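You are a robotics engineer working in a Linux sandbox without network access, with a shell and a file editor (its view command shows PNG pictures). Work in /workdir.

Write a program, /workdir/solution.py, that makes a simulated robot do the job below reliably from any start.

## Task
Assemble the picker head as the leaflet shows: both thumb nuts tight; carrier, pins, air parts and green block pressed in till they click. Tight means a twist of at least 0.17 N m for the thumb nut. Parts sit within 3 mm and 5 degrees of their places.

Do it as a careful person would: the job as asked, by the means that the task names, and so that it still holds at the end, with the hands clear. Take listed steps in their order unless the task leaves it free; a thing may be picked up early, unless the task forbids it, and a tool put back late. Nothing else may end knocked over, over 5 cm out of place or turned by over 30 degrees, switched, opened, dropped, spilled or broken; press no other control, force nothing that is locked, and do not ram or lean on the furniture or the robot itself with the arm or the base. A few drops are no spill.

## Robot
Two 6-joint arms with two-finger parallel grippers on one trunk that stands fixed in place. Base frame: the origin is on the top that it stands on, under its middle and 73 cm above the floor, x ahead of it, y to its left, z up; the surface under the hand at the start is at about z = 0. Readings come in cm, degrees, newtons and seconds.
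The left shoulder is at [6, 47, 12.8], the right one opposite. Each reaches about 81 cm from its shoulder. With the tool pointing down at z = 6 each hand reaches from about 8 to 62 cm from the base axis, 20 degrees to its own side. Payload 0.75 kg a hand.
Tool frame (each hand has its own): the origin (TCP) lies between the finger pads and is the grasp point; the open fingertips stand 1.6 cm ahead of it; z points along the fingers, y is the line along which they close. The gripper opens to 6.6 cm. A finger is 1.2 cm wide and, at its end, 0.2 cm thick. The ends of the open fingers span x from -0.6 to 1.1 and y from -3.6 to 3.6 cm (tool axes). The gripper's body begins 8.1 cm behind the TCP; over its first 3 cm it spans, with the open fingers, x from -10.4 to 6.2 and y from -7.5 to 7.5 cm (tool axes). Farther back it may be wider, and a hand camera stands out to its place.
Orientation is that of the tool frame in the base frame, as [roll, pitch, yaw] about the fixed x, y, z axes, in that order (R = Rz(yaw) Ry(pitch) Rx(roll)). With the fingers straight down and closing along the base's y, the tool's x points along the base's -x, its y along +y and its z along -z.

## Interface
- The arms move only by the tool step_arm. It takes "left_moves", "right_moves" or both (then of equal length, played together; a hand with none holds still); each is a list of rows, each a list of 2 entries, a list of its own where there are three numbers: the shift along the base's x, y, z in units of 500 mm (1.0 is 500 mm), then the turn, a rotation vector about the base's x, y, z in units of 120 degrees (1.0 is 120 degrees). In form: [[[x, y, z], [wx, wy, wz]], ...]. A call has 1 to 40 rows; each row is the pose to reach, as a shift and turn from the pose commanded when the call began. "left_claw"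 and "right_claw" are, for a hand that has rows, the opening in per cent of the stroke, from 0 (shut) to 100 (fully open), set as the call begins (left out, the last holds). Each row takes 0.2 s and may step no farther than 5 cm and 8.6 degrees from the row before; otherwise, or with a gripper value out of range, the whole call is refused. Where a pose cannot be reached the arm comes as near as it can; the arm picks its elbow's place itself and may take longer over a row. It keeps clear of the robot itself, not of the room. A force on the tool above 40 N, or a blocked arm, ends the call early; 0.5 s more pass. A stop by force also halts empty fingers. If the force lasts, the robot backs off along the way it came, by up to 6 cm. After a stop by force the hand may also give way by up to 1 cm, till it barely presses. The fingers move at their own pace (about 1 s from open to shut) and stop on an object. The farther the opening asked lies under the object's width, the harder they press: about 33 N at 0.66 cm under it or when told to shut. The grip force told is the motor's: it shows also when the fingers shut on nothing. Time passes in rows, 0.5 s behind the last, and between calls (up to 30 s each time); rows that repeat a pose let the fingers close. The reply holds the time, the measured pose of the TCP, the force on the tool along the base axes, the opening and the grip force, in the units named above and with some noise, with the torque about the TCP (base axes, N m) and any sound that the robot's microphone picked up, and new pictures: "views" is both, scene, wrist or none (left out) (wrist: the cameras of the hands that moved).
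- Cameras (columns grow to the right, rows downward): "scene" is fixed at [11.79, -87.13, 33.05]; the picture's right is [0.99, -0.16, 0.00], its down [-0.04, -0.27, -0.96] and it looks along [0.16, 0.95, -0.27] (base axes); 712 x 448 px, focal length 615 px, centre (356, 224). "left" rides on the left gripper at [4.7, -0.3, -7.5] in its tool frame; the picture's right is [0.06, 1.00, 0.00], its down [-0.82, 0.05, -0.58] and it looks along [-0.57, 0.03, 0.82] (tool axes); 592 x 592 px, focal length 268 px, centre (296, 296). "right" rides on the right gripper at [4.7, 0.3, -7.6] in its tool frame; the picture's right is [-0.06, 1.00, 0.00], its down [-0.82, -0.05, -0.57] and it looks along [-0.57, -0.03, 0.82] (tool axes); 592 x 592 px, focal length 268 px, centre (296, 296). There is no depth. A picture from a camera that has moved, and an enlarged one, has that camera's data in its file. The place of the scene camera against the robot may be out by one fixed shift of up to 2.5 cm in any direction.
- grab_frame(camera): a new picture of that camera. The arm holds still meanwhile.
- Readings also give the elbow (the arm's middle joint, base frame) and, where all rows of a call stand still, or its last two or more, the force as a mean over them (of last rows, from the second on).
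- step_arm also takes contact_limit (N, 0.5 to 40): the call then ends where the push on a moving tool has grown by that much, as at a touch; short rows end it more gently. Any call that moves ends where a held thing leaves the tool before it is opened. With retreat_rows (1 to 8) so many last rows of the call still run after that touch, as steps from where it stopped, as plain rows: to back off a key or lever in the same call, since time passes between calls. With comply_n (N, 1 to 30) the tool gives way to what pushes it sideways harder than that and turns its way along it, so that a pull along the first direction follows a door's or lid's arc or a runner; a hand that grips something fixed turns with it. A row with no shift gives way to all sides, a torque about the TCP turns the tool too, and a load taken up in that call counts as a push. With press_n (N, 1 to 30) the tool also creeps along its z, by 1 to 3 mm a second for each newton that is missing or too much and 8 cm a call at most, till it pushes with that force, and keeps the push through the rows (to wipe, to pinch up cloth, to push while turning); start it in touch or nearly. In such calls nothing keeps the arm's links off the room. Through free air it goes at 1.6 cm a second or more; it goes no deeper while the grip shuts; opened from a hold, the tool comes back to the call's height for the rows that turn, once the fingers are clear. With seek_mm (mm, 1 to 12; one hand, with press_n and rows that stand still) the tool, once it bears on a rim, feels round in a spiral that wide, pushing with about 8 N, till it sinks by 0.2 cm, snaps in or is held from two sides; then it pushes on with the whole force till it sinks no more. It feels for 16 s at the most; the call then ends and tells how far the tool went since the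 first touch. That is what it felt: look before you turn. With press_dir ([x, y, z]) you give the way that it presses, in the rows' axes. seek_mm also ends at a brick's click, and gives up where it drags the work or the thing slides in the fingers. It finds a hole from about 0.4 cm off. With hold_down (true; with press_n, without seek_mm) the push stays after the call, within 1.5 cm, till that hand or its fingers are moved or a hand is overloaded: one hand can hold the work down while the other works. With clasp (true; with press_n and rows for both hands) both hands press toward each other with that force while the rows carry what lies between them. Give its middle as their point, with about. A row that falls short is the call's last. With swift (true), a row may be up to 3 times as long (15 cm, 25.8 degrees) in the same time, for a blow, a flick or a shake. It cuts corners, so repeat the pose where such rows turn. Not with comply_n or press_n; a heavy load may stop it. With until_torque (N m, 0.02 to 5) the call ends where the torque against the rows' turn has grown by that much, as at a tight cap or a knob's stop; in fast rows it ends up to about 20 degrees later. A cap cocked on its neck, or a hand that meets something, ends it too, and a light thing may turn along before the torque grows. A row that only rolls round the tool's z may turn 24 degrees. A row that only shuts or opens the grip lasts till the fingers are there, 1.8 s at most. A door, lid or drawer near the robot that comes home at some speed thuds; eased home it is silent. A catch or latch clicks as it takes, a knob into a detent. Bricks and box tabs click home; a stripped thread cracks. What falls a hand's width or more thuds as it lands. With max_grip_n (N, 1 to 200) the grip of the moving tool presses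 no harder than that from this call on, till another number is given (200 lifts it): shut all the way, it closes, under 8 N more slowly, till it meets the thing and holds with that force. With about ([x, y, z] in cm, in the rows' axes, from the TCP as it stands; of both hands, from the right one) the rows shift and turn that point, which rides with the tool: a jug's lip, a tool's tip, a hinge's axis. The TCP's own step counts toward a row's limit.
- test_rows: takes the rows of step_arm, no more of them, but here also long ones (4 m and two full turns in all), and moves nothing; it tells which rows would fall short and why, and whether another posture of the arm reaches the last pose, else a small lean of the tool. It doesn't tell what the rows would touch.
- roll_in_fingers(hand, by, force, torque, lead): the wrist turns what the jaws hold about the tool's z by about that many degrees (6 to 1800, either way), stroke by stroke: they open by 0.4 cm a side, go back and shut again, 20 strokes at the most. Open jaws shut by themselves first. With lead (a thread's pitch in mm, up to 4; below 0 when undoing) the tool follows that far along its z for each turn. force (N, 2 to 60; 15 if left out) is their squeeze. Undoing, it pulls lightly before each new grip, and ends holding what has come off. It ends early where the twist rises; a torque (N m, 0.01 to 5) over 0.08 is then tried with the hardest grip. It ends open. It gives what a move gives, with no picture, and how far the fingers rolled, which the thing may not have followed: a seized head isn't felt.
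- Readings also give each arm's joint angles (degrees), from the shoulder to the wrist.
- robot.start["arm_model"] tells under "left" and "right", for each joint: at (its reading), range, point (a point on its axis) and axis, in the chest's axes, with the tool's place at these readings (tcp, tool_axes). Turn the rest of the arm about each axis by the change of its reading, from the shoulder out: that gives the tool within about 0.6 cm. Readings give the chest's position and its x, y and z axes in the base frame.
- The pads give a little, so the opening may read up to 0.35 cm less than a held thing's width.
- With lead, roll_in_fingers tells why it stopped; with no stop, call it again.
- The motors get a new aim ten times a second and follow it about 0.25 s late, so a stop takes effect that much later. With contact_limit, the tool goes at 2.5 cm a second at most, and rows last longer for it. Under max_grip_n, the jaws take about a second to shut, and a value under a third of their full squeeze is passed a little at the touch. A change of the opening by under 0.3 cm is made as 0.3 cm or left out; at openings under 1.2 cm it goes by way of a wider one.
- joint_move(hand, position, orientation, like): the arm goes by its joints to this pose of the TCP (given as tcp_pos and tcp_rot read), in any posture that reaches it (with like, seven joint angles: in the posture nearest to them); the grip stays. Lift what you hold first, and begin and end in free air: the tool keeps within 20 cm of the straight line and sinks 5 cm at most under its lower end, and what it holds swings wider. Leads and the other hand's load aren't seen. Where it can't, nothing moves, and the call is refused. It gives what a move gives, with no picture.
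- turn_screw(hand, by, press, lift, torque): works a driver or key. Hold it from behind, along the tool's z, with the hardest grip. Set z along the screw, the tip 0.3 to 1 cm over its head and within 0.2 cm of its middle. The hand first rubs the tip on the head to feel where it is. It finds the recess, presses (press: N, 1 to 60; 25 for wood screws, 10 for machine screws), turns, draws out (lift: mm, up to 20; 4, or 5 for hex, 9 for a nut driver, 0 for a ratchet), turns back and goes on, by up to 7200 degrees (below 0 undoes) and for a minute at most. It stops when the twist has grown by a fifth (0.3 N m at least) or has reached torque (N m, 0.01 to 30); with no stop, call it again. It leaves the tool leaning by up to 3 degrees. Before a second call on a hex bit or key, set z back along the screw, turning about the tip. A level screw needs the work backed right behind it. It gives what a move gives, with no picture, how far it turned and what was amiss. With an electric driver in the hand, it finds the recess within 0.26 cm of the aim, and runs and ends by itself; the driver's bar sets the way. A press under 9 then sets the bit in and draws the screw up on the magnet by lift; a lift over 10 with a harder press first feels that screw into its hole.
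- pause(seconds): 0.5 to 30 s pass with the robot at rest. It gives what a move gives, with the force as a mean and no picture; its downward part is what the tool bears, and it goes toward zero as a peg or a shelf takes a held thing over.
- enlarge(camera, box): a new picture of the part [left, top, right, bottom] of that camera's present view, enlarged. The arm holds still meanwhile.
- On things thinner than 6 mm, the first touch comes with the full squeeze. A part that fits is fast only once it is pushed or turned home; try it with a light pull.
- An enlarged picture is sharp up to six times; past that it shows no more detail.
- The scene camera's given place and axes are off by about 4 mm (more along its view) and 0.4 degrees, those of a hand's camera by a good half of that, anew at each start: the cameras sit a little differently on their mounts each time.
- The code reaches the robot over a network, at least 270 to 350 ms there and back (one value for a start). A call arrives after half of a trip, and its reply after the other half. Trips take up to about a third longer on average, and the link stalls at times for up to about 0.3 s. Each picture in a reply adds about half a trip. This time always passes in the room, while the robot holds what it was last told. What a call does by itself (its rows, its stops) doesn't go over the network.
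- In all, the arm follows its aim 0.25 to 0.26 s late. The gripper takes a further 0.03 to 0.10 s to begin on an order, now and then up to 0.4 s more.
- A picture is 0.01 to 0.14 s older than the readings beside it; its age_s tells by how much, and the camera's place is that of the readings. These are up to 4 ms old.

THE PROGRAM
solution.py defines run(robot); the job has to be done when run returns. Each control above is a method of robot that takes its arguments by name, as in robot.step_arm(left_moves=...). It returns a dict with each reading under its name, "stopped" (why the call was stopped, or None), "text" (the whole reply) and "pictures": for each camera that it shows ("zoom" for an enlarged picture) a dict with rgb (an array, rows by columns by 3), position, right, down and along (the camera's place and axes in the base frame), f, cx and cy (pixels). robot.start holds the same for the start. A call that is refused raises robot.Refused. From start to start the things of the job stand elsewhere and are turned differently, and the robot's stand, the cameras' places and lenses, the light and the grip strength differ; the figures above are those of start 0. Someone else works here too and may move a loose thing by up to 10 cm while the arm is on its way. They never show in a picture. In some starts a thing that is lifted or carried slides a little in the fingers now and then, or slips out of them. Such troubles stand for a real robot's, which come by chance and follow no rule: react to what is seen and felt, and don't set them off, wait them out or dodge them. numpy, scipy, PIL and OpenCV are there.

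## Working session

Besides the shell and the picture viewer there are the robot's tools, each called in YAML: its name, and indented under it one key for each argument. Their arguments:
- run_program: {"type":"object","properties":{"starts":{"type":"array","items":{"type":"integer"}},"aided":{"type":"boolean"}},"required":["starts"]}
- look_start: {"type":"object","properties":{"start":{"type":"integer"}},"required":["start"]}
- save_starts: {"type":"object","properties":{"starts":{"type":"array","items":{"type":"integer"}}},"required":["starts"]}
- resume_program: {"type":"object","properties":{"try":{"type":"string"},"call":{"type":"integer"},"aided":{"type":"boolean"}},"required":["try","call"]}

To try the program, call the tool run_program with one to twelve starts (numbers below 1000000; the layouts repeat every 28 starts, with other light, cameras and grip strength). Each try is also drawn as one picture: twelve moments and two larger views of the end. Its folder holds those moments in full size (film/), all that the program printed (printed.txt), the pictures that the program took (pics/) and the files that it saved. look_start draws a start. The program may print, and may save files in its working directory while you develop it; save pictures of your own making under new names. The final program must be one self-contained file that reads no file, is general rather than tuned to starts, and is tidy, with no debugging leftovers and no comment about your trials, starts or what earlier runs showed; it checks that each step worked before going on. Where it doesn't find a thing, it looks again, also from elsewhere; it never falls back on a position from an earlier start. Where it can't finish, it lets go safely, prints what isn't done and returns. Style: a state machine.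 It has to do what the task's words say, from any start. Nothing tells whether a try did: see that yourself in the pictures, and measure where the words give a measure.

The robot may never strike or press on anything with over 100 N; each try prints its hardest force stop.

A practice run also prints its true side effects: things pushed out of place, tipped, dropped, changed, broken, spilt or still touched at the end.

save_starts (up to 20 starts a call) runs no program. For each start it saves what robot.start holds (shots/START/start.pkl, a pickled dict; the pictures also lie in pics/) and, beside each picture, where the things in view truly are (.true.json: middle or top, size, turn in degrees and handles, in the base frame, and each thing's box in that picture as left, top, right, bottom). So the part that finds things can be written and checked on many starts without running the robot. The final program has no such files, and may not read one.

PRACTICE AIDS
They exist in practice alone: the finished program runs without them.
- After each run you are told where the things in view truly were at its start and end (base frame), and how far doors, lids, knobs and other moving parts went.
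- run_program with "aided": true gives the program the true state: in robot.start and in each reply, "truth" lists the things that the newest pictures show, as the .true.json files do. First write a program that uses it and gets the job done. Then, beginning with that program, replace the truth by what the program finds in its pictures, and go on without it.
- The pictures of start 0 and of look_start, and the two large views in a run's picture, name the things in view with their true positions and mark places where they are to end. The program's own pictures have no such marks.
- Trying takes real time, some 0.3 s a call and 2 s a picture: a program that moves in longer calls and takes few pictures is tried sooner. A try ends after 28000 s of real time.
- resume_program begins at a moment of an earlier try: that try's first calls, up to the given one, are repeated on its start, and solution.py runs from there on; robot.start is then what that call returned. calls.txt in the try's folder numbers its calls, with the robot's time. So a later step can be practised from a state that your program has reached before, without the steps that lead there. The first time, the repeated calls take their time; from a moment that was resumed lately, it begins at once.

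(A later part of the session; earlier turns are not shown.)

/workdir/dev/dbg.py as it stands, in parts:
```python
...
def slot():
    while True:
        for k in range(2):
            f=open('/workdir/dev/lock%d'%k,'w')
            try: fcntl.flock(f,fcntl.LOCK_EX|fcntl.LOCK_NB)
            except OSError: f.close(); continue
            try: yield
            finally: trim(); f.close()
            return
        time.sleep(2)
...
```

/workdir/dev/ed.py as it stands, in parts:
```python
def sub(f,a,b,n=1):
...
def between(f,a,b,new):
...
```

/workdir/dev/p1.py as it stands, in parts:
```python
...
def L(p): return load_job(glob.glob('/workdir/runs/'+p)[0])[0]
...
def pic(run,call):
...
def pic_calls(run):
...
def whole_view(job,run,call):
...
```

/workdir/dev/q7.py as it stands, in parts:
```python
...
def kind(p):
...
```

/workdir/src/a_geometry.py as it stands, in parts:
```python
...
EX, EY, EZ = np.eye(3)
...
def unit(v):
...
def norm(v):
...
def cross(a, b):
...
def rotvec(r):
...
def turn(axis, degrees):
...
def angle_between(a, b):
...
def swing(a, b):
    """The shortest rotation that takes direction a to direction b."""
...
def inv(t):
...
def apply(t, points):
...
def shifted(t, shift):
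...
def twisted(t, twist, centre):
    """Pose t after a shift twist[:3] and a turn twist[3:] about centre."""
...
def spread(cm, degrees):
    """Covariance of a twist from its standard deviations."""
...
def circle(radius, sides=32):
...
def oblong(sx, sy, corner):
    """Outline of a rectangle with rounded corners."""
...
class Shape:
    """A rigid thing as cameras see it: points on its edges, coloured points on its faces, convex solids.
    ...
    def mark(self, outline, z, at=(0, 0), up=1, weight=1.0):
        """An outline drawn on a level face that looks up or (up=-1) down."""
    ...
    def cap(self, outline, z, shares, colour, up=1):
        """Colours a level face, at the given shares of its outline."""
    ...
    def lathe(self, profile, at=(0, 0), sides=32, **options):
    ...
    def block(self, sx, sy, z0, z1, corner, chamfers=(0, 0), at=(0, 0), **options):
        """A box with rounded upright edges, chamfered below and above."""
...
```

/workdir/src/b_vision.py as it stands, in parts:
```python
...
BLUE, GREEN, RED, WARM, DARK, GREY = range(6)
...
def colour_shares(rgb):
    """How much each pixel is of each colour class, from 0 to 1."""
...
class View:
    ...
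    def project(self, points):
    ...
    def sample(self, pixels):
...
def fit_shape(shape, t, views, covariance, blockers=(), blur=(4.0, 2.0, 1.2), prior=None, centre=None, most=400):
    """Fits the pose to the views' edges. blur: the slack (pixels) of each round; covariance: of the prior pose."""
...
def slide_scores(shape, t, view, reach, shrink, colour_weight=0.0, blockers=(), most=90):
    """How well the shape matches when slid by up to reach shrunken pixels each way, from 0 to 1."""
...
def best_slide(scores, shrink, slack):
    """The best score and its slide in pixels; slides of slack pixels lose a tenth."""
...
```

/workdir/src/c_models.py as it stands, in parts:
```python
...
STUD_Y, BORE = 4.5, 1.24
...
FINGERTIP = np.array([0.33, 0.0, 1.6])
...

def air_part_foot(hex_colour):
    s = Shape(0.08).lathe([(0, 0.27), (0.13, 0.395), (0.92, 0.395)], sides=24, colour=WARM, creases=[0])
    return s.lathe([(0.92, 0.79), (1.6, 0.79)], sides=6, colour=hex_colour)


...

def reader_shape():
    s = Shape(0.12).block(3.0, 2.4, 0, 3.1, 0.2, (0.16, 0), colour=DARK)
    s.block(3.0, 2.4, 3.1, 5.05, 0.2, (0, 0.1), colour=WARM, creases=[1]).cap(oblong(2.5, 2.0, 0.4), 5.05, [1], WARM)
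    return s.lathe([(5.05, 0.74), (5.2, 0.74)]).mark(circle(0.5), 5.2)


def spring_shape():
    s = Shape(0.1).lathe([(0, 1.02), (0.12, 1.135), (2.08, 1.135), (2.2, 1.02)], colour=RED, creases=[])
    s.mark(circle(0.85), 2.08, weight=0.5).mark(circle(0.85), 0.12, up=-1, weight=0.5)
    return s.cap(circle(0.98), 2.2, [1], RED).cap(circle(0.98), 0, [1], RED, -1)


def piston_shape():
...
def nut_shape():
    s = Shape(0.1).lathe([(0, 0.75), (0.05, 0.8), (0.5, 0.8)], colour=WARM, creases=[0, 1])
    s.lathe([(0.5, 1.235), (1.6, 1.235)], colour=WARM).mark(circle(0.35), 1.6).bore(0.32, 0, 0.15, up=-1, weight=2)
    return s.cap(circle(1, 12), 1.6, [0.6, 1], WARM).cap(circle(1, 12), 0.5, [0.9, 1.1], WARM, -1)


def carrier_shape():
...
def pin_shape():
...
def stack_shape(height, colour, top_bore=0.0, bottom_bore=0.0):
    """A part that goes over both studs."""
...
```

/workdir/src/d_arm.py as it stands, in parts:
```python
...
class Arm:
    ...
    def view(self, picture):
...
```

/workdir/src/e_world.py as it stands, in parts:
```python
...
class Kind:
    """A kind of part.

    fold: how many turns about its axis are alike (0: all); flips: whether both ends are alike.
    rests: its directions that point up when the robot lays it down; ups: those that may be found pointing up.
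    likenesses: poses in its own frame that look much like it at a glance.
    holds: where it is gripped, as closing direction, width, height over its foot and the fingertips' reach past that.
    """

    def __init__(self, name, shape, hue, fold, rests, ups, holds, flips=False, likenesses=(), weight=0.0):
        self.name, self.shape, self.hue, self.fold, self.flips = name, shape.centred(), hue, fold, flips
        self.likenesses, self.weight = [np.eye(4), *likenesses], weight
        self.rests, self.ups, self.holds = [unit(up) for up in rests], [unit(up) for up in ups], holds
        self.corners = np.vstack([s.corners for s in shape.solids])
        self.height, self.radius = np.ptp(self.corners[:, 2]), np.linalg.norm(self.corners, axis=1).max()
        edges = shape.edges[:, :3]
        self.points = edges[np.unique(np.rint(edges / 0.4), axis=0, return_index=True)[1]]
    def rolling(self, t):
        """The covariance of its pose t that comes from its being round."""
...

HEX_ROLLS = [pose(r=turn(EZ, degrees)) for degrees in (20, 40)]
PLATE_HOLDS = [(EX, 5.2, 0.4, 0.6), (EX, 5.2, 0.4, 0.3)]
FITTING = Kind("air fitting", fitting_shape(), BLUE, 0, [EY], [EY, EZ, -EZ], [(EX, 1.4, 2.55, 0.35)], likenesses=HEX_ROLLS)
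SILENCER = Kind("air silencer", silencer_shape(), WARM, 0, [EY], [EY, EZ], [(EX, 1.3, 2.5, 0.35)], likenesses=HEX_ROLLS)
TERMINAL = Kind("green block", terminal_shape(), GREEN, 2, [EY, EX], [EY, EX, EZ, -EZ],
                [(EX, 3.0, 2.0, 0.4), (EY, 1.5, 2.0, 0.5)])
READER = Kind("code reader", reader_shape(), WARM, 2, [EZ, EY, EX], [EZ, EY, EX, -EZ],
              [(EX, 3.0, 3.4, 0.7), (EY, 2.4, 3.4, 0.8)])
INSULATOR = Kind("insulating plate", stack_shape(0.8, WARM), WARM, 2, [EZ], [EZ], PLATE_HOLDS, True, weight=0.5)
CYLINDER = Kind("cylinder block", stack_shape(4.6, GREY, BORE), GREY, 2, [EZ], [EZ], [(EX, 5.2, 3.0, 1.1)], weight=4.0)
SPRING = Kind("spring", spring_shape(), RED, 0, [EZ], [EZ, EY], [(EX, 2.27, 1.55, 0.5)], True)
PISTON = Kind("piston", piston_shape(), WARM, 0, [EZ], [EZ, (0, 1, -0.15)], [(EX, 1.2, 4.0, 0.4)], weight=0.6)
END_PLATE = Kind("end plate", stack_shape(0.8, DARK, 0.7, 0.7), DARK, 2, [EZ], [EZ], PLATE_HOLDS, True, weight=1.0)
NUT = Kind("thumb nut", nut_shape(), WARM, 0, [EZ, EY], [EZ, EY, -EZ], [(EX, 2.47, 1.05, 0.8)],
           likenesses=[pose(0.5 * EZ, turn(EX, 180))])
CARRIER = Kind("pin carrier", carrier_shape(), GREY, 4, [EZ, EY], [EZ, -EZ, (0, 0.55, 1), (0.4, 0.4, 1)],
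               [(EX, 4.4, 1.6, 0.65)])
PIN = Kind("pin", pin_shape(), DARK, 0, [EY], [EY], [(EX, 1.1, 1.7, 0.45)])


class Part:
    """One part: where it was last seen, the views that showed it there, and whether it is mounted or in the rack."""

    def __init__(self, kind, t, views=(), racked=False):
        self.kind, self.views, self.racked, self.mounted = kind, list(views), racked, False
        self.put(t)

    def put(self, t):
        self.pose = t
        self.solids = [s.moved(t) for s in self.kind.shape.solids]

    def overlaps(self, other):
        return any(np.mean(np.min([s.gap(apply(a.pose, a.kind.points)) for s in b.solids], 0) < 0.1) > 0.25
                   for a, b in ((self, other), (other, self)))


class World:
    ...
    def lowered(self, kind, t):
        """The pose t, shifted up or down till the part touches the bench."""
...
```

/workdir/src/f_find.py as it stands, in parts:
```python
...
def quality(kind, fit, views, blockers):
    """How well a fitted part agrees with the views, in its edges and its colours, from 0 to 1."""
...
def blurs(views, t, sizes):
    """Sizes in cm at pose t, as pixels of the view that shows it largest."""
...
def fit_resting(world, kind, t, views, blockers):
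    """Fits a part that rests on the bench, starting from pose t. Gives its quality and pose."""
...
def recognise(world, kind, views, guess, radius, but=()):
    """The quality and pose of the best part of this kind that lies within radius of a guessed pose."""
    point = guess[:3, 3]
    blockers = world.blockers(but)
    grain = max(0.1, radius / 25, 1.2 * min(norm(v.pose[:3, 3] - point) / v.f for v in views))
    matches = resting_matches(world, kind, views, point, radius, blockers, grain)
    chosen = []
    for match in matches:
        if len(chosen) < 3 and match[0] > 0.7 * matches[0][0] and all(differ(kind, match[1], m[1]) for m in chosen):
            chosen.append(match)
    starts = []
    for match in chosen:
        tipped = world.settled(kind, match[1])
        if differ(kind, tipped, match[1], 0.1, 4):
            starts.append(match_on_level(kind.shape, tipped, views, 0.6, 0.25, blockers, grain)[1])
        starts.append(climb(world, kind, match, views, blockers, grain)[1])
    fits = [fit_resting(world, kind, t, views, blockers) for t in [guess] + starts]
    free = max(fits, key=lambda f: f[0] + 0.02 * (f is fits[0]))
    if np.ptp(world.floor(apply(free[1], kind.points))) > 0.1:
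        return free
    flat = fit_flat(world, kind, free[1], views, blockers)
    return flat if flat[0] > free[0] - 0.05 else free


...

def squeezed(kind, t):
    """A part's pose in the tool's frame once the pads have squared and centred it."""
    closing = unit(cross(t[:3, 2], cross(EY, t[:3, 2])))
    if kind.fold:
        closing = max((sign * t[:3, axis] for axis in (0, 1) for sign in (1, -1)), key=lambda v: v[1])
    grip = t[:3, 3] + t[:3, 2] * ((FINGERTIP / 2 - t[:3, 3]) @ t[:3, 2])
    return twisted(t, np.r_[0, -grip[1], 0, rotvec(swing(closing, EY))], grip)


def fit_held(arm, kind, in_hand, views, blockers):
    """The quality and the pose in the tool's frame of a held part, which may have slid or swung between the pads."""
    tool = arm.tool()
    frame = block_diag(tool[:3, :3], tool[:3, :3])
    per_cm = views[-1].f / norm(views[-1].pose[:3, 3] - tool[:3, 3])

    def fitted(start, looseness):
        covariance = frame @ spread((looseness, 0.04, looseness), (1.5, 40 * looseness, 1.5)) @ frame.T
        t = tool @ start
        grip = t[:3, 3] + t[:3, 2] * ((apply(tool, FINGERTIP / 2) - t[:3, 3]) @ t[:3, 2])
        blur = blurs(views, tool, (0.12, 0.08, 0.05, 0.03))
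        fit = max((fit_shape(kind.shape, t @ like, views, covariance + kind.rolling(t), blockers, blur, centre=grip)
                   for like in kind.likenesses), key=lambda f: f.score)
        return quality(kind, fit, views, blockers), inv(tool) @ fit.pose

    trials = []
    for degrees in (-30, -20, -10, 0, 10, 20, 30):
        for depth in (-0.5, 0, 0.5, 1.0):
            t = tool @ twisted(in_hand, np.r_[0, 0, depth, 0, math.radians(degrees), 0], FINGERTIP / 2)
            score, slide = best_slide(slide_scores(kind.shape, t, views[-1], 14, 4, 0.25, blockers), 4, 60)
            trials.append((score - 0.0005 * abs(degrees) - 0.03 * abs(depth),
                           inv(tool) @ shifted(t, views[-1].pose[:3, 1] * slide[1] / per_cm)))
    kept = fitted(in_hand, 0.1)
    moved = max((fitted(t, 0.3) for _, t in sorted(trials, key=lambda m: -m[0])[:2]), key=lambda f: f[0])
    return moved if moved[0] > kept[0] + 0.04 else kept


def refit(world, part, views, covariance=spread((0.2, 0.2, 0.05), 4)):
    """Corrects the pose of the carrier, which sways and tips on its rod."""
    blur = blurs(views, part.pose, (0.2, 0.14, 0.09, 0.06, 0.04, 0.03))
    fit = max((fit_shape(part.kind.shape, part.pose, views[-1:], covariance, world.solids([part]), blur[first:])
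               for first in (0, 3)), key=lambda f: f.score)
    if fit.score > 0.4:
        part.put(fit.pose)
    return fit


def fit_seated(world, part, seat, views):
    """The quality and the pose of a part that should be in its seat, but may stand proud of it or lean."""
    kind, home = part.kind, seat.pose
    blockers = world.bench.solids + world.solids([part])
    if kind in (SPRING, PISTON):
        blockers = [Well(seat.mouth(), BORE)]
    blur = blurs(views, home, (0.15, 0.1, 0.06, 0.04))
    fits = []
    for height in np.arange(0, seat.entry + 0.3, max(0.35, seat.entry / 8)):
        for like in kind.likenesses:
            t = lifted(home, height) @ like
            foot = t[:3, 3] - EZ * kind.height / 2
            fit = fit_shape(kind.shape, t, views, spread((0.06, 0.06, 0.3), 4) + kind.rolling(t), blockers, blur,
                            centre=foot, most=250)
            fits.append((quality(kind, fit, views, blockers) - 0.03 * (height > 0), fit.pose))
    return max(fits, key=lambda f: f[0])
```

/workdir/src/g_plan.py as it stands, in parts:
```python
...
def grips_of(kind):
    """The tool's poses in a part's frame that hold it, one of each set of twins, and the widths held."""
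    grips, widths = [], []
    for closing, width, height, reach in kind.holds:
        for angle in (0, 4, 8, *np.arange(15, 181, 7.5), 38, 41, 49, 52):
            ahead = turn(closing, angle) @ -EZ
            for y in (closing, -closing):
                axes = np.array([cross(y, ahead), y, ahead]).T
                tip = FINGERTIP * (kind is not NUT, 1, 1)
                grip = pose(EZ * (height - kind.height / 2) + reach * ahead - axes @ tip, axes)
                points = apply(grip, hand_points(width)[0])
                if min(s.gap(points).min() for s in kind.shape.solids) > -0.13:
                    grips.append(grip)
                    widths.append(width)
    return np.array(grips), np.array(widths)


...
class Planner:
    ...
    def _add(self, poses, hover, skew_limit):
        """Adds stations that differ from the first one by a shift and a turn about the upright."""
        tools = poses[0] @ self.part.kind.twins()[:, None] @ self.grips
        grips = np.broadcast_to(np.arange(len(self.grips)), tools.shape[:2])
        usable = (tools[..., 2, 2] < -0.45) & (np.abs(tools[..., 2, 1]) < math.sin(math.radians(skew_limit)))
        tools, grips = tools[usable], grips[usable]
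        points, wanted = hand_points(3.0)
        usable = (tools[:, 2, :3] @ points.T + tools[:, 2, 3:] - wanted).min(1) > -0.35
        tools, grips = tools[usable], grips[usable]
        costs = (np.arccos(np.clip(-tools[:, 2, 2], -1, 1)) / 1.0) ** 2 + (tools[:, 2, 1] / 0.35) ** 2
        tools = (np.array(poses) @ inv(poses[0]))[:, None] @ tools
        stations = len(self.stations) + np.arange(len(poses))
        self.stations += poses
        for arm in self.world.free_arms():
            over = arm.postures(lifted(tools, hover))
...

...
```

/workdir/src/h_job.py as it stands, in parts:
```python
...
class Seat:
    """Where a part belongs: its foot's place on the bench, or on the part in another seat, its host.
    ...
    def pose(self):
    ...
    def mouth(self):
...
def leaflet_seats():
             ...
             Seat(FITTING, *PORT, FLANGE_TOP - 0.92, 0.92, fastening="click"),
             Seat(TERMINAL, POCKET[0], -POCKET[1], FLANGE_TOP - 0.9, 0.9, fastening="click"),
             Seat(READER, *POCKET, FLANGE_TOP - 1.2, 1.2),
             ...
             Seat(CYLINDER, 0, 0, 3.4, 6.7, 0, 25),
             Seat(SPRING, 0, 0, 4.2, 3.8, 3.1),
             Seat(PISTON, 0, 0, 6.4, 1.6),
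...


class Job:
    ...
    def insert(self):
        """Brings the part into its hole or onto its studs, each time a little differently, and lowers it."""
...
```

```bash
cd /workdir; python - <<'E'
import sys; sys.path.insert(0,'/workdir/dev')
from ed import *
f='/workdir/src/c_models.py'
between(f,'def air_part_foot','def reader_shape','''def air_part_foot(hex_top, hex_colour):
    s = Shape(0.08).lathe([(0, 0.27), (0.13, 0.395), (0.92, 0.395)], sides=24, colour=WARM, creases=[0])
    return s.lathe([(0.92, 0.79), (hex_top, 0.79)], sides=6, colour=hex_colour)


def fitting_shape():
    s = air_part_foot(1.62, GREY).lathe([(1.62, 0.68), (3.19, 0.68)], colour=BLUE, creases=[])
    s.lathe([(3.19, 0.73), (3.46, 0.73), (3.48, 0.71)], colour=BLUE, creases=[0, 2])
    return s.mark(circle(0.35), 3.48).cap(circle(0.55, 8), 3.48, [1], BLUE)


def silencer_shape():
    s = air_part_foot(1.53, WARM).lathe([(1.53, 0.645), (3.22, 0.645), (3.58, 0.415)], colour=WARM, creases=[2])
    return s.cap(circle(0.3, 8), 3.58, [1], WARM)


def terminal_shape():
    s = Shape(0.1).block(2.6, 1.0, 0, 0.95, 0.06, (0.12, 0), colour=GREEN, creases=[1])
    s.block(3.0, 1.5, 0.95, 3.1, 0.16, (0, 0.08), colour=GREEN, creases=[0, 1])
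    return s.cap(oblong(2.6, 1.1, 0.3), 3.1, [1], GREEN)


''')
sub(f,"block(3.0, 2.4, 0, 3.1, 0.2,","block(3.0, 2.4, 0, 3.05, 0.2,"); sub(f,"s.block(3.0, 2.4, 3.1, 5.05","s.block(3.0, 2.4, 3.05, 5.05")
sub(f,"mark(circle(0.35), 1.6)","mark(circle(0.39), 1.6)")
sub(f,'''    s = Shape(0.1).lathe([(0, 1.02), (0.12, 1.135), (2.08, 1.135), (2.2, 1.02)], colour=RED, creases=[])
    s.mark(circle(0.85), 2.08, weight=0.5).mark(circle(0.85), 0.12, up=-1, weight=0.5)
''','''    s = Shape(0.1).lathe([(0, 1.03), (0.1, 1.135), (2.1, 1.135), (2.2, 1.03)], colour=RED, creases=[])
''')
f='/workdir/src/e_world.py'
between(f,'HEX_ROLLS =','class Part','''HEX_ROLLS = [pose(r=turn(EZ, degrees)) for degrees in (20, 40)]
QUARTER_TURNS = [pose(r=turn(EY, degrees)) for degrees in (90, 180, 270)]
PLATE_HOLDS = [(EX, 5.2, 0.4, 0.6), (EX, 5.2, 0.4, 0.3)]
FITTING = Kind("air fitting", fitting_shape(), BLUE, 0, [EY], [EY, EZ, -EZ],
               [(EX, 1.4, 2.55, 0.35), (EZ, 3.48, 1.74, 0.35)], likenesses=HEX_ROLLS)
SILENCER = Kind("air silencer", silencer_shape(), WARM, 0, [EY], [EY, EZ],
                [(EX, 1.3, 2.5, 0.35), (EZ, 3.58, 1.79, 0.35)], likenesses=HEX_ROLLS)
TERMINAL = Kind("green block", terminal_shape(), GREEN, 2, [EY, EX], [EY, EX, EZ, -EZ],
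                [(EX, 3.0, 2.05, 0.4), (EY, 1.5, 2.05, 0.5), (EZ, 3.1, 1.55, 0.4)], likenesses=QUARTER_TURNS)
READER = Kind("code reader", reader_shape(), WARM, 2, [EZ, EY, EX], [EZ, EY, EX, -EZ],
              [(EX, 3.0, 3.4, 0.7), (EY, 2.4, 3.4, 0.8), (EZ, 5.2, 2.6, 0.6)])
INSULATOR = Kind("insulating plate", stack_shape(0.8, WARM), WARM, 2, [EZ], [EZ], PLATE_HOLDS, True, weight=0.5)
CYLINDER = Kind("cylinder block", stack_shape(4.6, GREY, BORE), GREY, 2, [EZ], [EZ], [(EX, 5.2, 3.0, 1.1)], weight=4.0)
SPRING = Kind("spring", spring_shape(), RED, 0, [EZ], [EZ, EY], [(EX, 2.27, 1.7, 0.45), (EZ, 2.2, 1.1, 0.6)], True)
PISTON = Kind("piston", piston_shape(), WARM, 0, [EZ], [EZ, (0, 1, -0.15)], [(EX, 1.2, 4.0, 0.4)], weight=0.6)
END_PLATE = Kind("end plate", stack_shape(0.8, DARK, 0.7, 0.7), DARK, 2, [EZ], [EZ], PLATE_HOLDS, True, weight=1.0)
NUT = Kind("thumb nut", nut_shape(), WARM, 0, [EZ, EY], [EZ, EY, -EZ], [(EX, 2.47, 1.05, 0.8)],
           likenesses=[pose(0.5 * EZ, turn(EX, 180))])
CARRIER = Kind("pin carrier", carrier_shape(), GREY, 4, [EZ, EY], [EZ, -EZ, (0, 0.55, 1), (0.4, 0.4, 1)],
               [(EX, 4.4, 1.6, 0.65)])
PIN = Kind("pin", pin_shape(), DARK, 0, [EY], [EY], [(EX, 1.1, 1.7, 0.45)])


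''')
sub(f,'''the fingertips' reach past that.
''','''the fingertips' reach past that.
    A grip from end to end serves only to get it out of a tight spot.
''')
f='/workdir/src/g_plan.py'
sub(f,'''        for angle in (0, 4, 8, *np.arange(15, 181, 7.5), 38, 41, 49, 52):
            ahead = turn(closing, angle) @ -EZ
''','''        angles = range(0, 180 if kind.fold else 1, 15) if closing[2] else (0, 4, 8, *np.arange(15, 181, 7.5), 38, 41, 49, 52)
        for angle in angles:
            ahead = turn(closing, angle) @ (EX if closing[2] else -EZ)
''')
sub(f,'''+ (tools[:, 2, 1] / 0.35) ** 2
''','''+ (tools[:, 2, 1] / 0.35) ** 2
        costs += 2 * np.abs(self.grips[grips, 2, 1])
''')
f='/workdir/src/f_find.py'
between(f,'def squeezed','def refit','''def grip_point(t):
    """Where the pads hold a part that has pose t in the tool's frame."""
    along = (FINGERTIP / 2 - t[:3, 3]) @ t[:3, 2]
    return t[:3, 3] + t[:3, 2] * along * (abs(t[1, 2]) < 0.7)


def squeezed(kind, t):
    """A part's pose in the tool's frame once the pads have squared and centred it."""
    closing = max((sign * axis for axis in t[:3, :3].T for sign in (1, -1)), key=lambda v: v[1])
    if not kind.fold and abs(t[1, 2]) < 0.7:
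        closing = unit(cross(t[:3, 2], cross(EY, t[:3, 2])))
    return twisted(t, np.r_[0, -grip_point(t)[1], 0, rotvec(swing(closing, EY))], grip_point(t))


def fit_held(arm, kind, in_hand, views, blockers):
    """The quality and the pose in the tool's frame of a held part, which may have slid or swung between the pads.

    The spring's outline tells little, so it is taken to have moved only on strong evidence.
    """
    tool = arm.tool()
    frame = block_diag(tool[:3, :3], tool[:3, :3])
    per_cm = views[-1].f / norm(views[-1].pose[:3, 3] - tool[:3, 3])
    play, evidence = (0.02, 0.12) if kind is SPRING else (0.1, 0.04)

    def fitted(start, looseness):
        covariance = frame @ spread((looseness, 0.04, looseness), (15 * play, 40 * looseness, 15 * play)) @ frame.T
        t, blur = tool @ start, blurs(views, tool, (0.12, 0.08, 0.05, 0.03))
        fits = [fit_shape(kind.shape, t @ like, views, covariance + kind.rolling(t), blockers, blur,
                          centre=apply(tool, grip_point(start))) for like in kind.likenesses]
        fit = max(fits, key=lambda f: f.score + 0.03 * (f is fits[0]))
        return quality(kind, fit, views, blockers), inv(tool) @ fit.pose

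    trials = []
    for degrees in (-30, -20, -10, 0, 10, 20, 30):
        for depth in (-0.5, 0, 0.5, 1.0):
            t = tool @ twisted(in_hand, np.r_[0, 0, depth, 0, math.radians(degrees), 0], FINGERTIP / 2)
            score, slide = best_slide(slide_scores(kind.shape, t, views[-1], 14, 4, 0.25, blockers), 4, 60)
            trials.append((score - 0.0005 * abs(degrees) - 0.03 * abs(depth),
                           inv(tool) @ shifted(t, views[-1].pose[:3, 1] * slide[1] / per_cm)))
    kept = fitted(in_hand, play)
    moved = max((fitted(t, 0.3) for _, t in sorted(trials, key=lambda m: -m[0])[:2]), key=lambda f: f[0])
    return moved if moved[0] > kept[0] + evidence else kept


''')
sub(f,'''    free = max(fits, key=lambda f: f[0] + 0.02 * (f is fits[0]))
''','''    free = max(fits, key=lambda f: f[0] + 0.02 * (f is fits[0]))
    fits = [fit_resting(world, kind, world.lowered(kind, free[1] @ like), views, blockers) for like in kind.likenesses[1:]]
    free = max([free] + fits, key=lambda f: f[0])
''')
sub(f,'''    if kind in (SPRING, PISTON):
        blockers''','''    if kind is PISTON:
        blockers''')
open(f,'a').write('''

def redness(view, middle, radii):
    """How red a view is on level circles round a point."""
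    points = np.vstack([np.c_[circle(radius, 60), np.zeros(60)] for radius in radii]) + middle
    return float(colour_shares(view.sample(view.project(points)))[RED].mean())
''')
f='/workdir/src/h_job.py'
sub(f,"FLANGE_TOP - 0.9, 0.9, fastening","FLANGE_TOP - 0.95, 0.95, fastening")
sub(f,"Seat(SPRING, 0, 0, 4.2, 3.8, 3.1)","Seat(SPRING, 0, 0, 4.2, 3.8, 2.85)")
E
python dev/build.py dev/dbg.py
cat > dev/q9.py <<'E'
exec(open('/workdir/dev/p1.py').read())
for s in (0,2,3,4,5,6,7,8,9,10):
    run='044_start%d'%s; log=open('/workdir/runs/%s/log.txt'%run).read().split('\n'); o=''
    calls=[]; on=False
    for l in log:
        if 'VERIFY' in l: on='spring' in l; c0=int(l.split()[0])
        if on and 'seated' in l: calls.append((c0,int(l.split()[0]),l.split('TRUE-est')[1].split('yaw')[0]))
    for c0,c,tr in calls[:6]:
        j=L('%s/st/%04d_verify*'%(run,c0)); w=whole_view(j,run,c-1); arm=j.world.arms[dict(pic_calls(run))[c-1]=='right']; v=arm.view(pic(run,c)); m=j.seat.mouth()
        print(s,c,'slant %.0f'%angle_between(v.pose[:3,3]-m,EZ),'in %.2f out %.3f'%(redness(v,m,np.arange(.2,1.2,.1)),redness(v,m,np.arange(1.45,2.3,.1))),tr)
E
python dev/q9.py
```

```text
2721 linesTraceback (most recent call last):
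  File "<stdin>", line 4, in <module>
  File "/workdir/dev/ed.py", line 6, in between
    s=open(f).read(); i=s.index(a); j=s.index(b,i+1) if b else len(s); open(f,'w').write(s[:i]+new+s[j:])
      ~~~~^^^
FileNotFoundError: [Errno 2] No such file or directory: '/workdir//workdir/src/c_models.py'
Traceback (most recent call last):
  File "/workdir/dev/q9.py", line 10, in <module>
    print(s,c,'slant %.0f'%angle_between(v.pose[:3,3]-m,EZ),'in %.2f out %.3f'%(redness(v,m,np.arange(.2,1.2,.1)),redness(v,m,np.arange(1.45,2.3,.1))),tr)
                                                                                ^^^^^^^
NameError: name 'redness' is not defined
```

```bash
cd /workdir; cat dev/ed.py; d=$(ls -dt /tmp/bash_jobs.*/* | sed -n 2p); ls $d; grep -l QUARTER_TURNS /tmp/bash_jobs.*/*/* 2>/dev/null
```

```text
def sub(f,a,b,n=1):
    f='/workdir/'+f if not f.startswith('/') else f
    s=open(f).read(); assert s.count(a)>=1,(f,a); open(f,'w').write(s.replace(a,b) if n==0 else s.replace(a,b,n))
def between(f,a,b,new):
    f='/workdir/'+f
    s=open(f).read(); i=s.index(a); j=s.index(b,i+1) if b else len(s); open(f,'w').write(s[:i]+new+s[j:])
pid
rc
stderr
stdout
waiter
```

```bash
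cd /workdir; sed -i "s#^    f='/workdir/'+f\$#    f='/workdir/'+f if not f.startswith('/') else f#" dev/ed.py; cat > /tmp/e.py <<'E'
import sys; sys.path.insert(0,'/workdir/dev')
from ed import *
f='/workdir/src/c_models.py'
between(f,'def air_part_foot','def reader_shape','''def air_part_foot(hex_top, hex_colour):
    s = Shape(0.08).lathe([(0, 0.27), (0.13, 0.395), (0.92, 0.395)], sides=24, colour=WARM, creases=[0])
    return s.lathe([(0.92, 0.79), (hex_top, 0.79)], sides=6, colour=hex_colour)


def fitting_shape():
    s = air_part_foot(1.62, GREY).lathe([(1.62, 0.68), (3.19, 0.68)], colour=BLUE, creases=[])
    s.lathe([(3.19, 0.73), (3.46, 0.73), (3.48, 0.71)], colour=BLUE, creases=[0, 2])
    return s.mark(circle(0.35), 3.48).cap(circle(0.55, 8), 3.48, [1], BLUE)


def silencer_shape():
    s = air_part_foot(1.53, WARM).lathe([(1.53, 0.645), (3.22, 0.645), (3.58, 0.415)], colour=WARM, creases=[2])
    return s.cap(circle(0.3, 8), 3.58, [1], WARM)


def terminal_shape():
    s = Shape(0.1).block(2.6, 1.0, 0, 0.95, 0.06, (0.12, 0), colour=GREEN, creases=[1])
    s.block(3.0, 1.5, 0.95, 3.1, 0.16, (0, 0.08), colour=GREEN, creases=[0, 1])
    return s.cap(oblong(2.6, 1.1, 0.3), 3.1, [1], GREEN)


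''')
sub(f,"block(3.0, 2.4, 0, 3.1, 0.2,","block(3.0, 2.4, 0, 3.05, 0.2,"); sub(f,"s.block(3.0, 2.4, 3.1, 5.05","s.block(3.0, 2.4, 3.05, 5.05")
sub(f,"mark(circle(0.35), 1.6)","mark(circle(0.39), 1.6)")
sub(f,'''    s = Shape(0.1).lathe([(0, 1.02), (0.12, 1.135), (2.08, 1.135), (2.2, 1.02)], colour=RED, creases=[])
    s.mark(circle(0.85), 2.08, weight=0.5).mark(circle(0.85), 0.12, up=-1, weight=0.5)
''','''    s = Shape(0.1).lathe([(0, 1.03), (0.1, 1.135), (2.1, 1.135), (2.2, 1.03)], colour=RED, creases=[])
''')
f='/workdir/src/e_world.py'
between(f,'HEX_ROLLS =','INSULATOR =','''HEX_ROLLS = [pose(r=turn(EZ, degrees)) for degrees in (20, 40)]
QUARTER_TURNS = [pose(r=turn(EY, degrees)) for degrees in (90, 180, 270)]
PLATE_HOLDS = [(EX, 5.2, 0.4, 0.6), (EX, 5.2, 0.4, 0.3)]
FITTING = Kind("air fitting", fitting_shape(), BLUE, 0, [EY], [EY, EZ, -EZ],
               [(EX, 1.4, 2.55, 0.35), (EZ, 3.48, 1.74, 0.35)], likenesses=HEX_ROLLS)
SILENCER = Kind("air silencer", silencer_shape(), WARM, 0, [EY], [EY, EZ],
                [(EX, 1.3, 2.5, 0.35), (EZ, 3.58, 1.79, 0.35)], likenesses=HEX_ROLLS)
TERMINAL = Kind("green block", terminal_shape(), GREEN, 2, [EY, EX], [EY, EX, EZ, -EZ],
                [(EX, 3.0, 2.05, 0.4), (EY, 1.5, 2.05, 0.5), (EZ, 3.1, 1.55, 0.4)], likenesses=QUARTER_TURNS)
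READER = Kind("code reader", reader_shape(), WARM, 2, [EZ, EY, EX], [EZ, EY, EX, -EZ],
              [(EX, 3.0, 3.4, 0.7), (EY, 2.4, 3.4, 0.8), (EZ, 5.2, 2.6, 0.6)])
''')
sub(f,"[(EX, 2.27, 1.55, 0.5)]","[(EX, 2.27, 1.7, 0.45), (EZ, 2.2, 1.1, 0.6)]")
sub(f,'''the fingertips' reach past that.
''','''the fingertips' reach past that.
    A grip from end to end serves only to get it out of a tight spot.
''')
f='/workdir/src/g_plan.py'
sub(f,'''        for angle in (0, 4, 8, *np.arange(15, 181, 7.5), 38, 41, 49, 52):
            ahead = turn(closing, angle) @ -EZ
''','''        angles = range(0, 180 if kind.fold else 1, 15) if closing[2] else (0, 4, 8, *np.arange(15, 181, 7.5), 38, 41, 49, 52)
        for angle in angles:
            ahead = turn(closing, angle) @ (EX if closing[2] else -EZ)
''')
sub(f,'''+ (tools[:, 2, 1] / 0.35) ** 2
''','''+ (tools[:, 2, 1] / 0.35) ** 2
        costs += 2 * np.abs(self.grips[grips, 2, 1])
''')
f='/workdir/src/f_find.py'
between(f,'def squeezed','    trials = []','''def grip_point(t):
    """Where the pads hold a part that has pose t in the tool's frame."""
    along = (FINGERTIP / 2 - t[:3, 3]) @ t[:3, 2]
    return t[:3, 3] + t[:3, 2] * along * (abs(t[1, 2]) < 0.7)


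def squeezed(kind, t):
    """A part's pose in the tool's frame once the pads have squared and centred it."""
    closing = max((sign * axis for axis in t[:3, :3].T for sign in (1, -1)), key=lambda v: v[1])
    if not kind.fold and abs(t[1, 2]) < 0.7:
        closing = unit(cross(t[:3, 2], cross(EY, t[:3, 2])))
    return twisted(t, np.r_[0, -grip_point(t)[1], 0, rotvec(swing(closing, EY))], grip_point(t))


def fit_held(arm, kind, in_hand, views, blockers):
    """The quality and the pose in the tool's frame of a held part, which may have slid or swung between the pads.

    The spring's outline tells little, so it is taken to have moved only on strong evidence.
    """
    tool = arm.tool()
    frame = block_diag(tool[:3, :3], tool[:3, :3])
    per_cm = views[-1].f / norm(views[-1].pose[:3, 3] - tool[:3, 3])
    play, evidence = (0.02, 0.12) if kind is SPRING else (0.1, 0.04)

    def fitted(start, looseness):
        covariance = frame @ spread((looseness, 0.04, looseness), (15 * play, 40 * looseness, 15 * play)) @ frame.T
        t, blur = tool @ start, blurs(views, tool, (0.12, 0.08, 0.05, 0.03))
        fits = [fit_shape(kind.shape, t @ like, views, covariance + kind.rolling(t), blockers, blur,
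                          centre=apply(tool, grip_point(start))) for like in kind.likenesses]
        fit = max(fits, key=lambda f: f.score + 0.03 * (f is fits[0]))
        return quality(kind, fit, views, blockers), inv(tool) @ fit.pose

''')
sub(f,"kept = fitted(in_hand, 0.1)","kept = fitted(in_hand, play)"); sub(f,"kept[0] + 0.04","kept[0] + evidence")
sub(f,'''    free = max(fits, key=lambda f: f[0] + 0.02 * (f is fits[0]))
''','''    free = max(fits, key=lambda f: f[0] + 0.02 * (f is fits[0]))
    fits = [fit_resting(world, kind, world.lowered(kind, free[1] @ like), views, blockers) for like in kind.likenesses[1:]]
    free = max([free] + fits, key=lambda f: f[0])
''')
sub(f,'''    if kind in (SPRING, PISTON):
        blockers''','''    if kind is PISTON:
        blockers''')
open(f,'a').write('''

def redness(view, middle, radii):
    """How red a view is on level circles round a point."""
    points = np.vstack([np.c_[circle(radius, 60), np.zeros(60)] for radius in radii]) + middle
    return float(colour_shares(view.sample(view.project(points)))[RED].mean())
''')
f='/workdir/src/h_job.py'
sub(f,"FLANGE_TOP - 0.9, 0.9, fastening","FLANGE_TOP - 0.95, 0.95, fastening")
sub(f,"Seat(SPRING, 0, 0, 4.2, 3.8, 3.1)","Seat(SPRING, 0, 0, 4.2, 3.8, 2.85)")
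E
python /tmp/e.py; python dev/build.py dev/dbg.py; python dev/q9.py
```

```text
2742 lines
0 330 slant 26 in 0.23 out 0.000  [ 0.1  0.1 -0. ] tilt 0 
2 323 slant 22 in 0.00 out 0.000  [ 0.  0. -0.] tilt 0 
2 327 slant 42 in 0.34 out 0.000  [ 0.  0. -0.] tilt 0 
3 322 slant 16 in 0.37 out 0.142  [ 0.  -0.3  3.1] tilt 42 
3 325 slant 34 in 0.91 out 0.277  [ 0.  -0.3  3.1] tilt 42 
3 330 slant 24 in 0.97 out 0.167  [ 0.  -0.3  3.1] tilt 42 
3 333 slant 44 in 0.89 out 0.172  [ 0.  -0.3  3.1] tilt 42 
3 337 slant 44 in 0.90 out 0.214  [ 0.  -0.3  3.1] tilt 42 
3 340 slant 34 in 0.91 out 0.278  [ 0.  -0.3  3.1] tilt 42 
4 376 slant 18 in 0.01 out 0.000  [ 0.  -0.1 -0. ] tilt 0 
5 361 slant 10 in 0.25 out 0.000  [ 0.1  0.  -0. ] tilt 180 
5 365 slant 44 in 0.22 out 0.000  [ 0.1  0.  -0. ] tilt 180 
6 338 slant 16 in 0.40 out 0.000  [ 0.1  0.1 -0. ] tilt 180 
6 342 slant 43 in 0.29 out 0.000  [ 0.1  0.1 -0. ] tilt 180 
7 479 slant 17 in 0.07 out 0.000  [ 0.  -0.1 -0. ] tilt 0 
7 482 slant 34 in 0.31 out 0.000  [ 0.  -0.1 -0. ] tilt 0 
7 487 slant 24 in 0.44 out 0.000  [ 0.  -0.1 -0. ] tilt 0 
8 317 slant 7 in 0.73 out 0.082  [-0.2  0.   3. ] tilt 22 
9 450 slant 15 in 0.03 out 0.000  [ 0.  0. -0.] tilt 0 
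9 453 slant 44 in 0.12 out 0.000  [ 0.  0. -0.] tilt 0 
10 509 slant 18 in 0.00 out 0.000  [ 0.  -0.1 -0. ] tilt 0 
10 512 slant 45 in 0.12 out 0.000  [ 0.  -0.1 -0. ] tilt 0 
```

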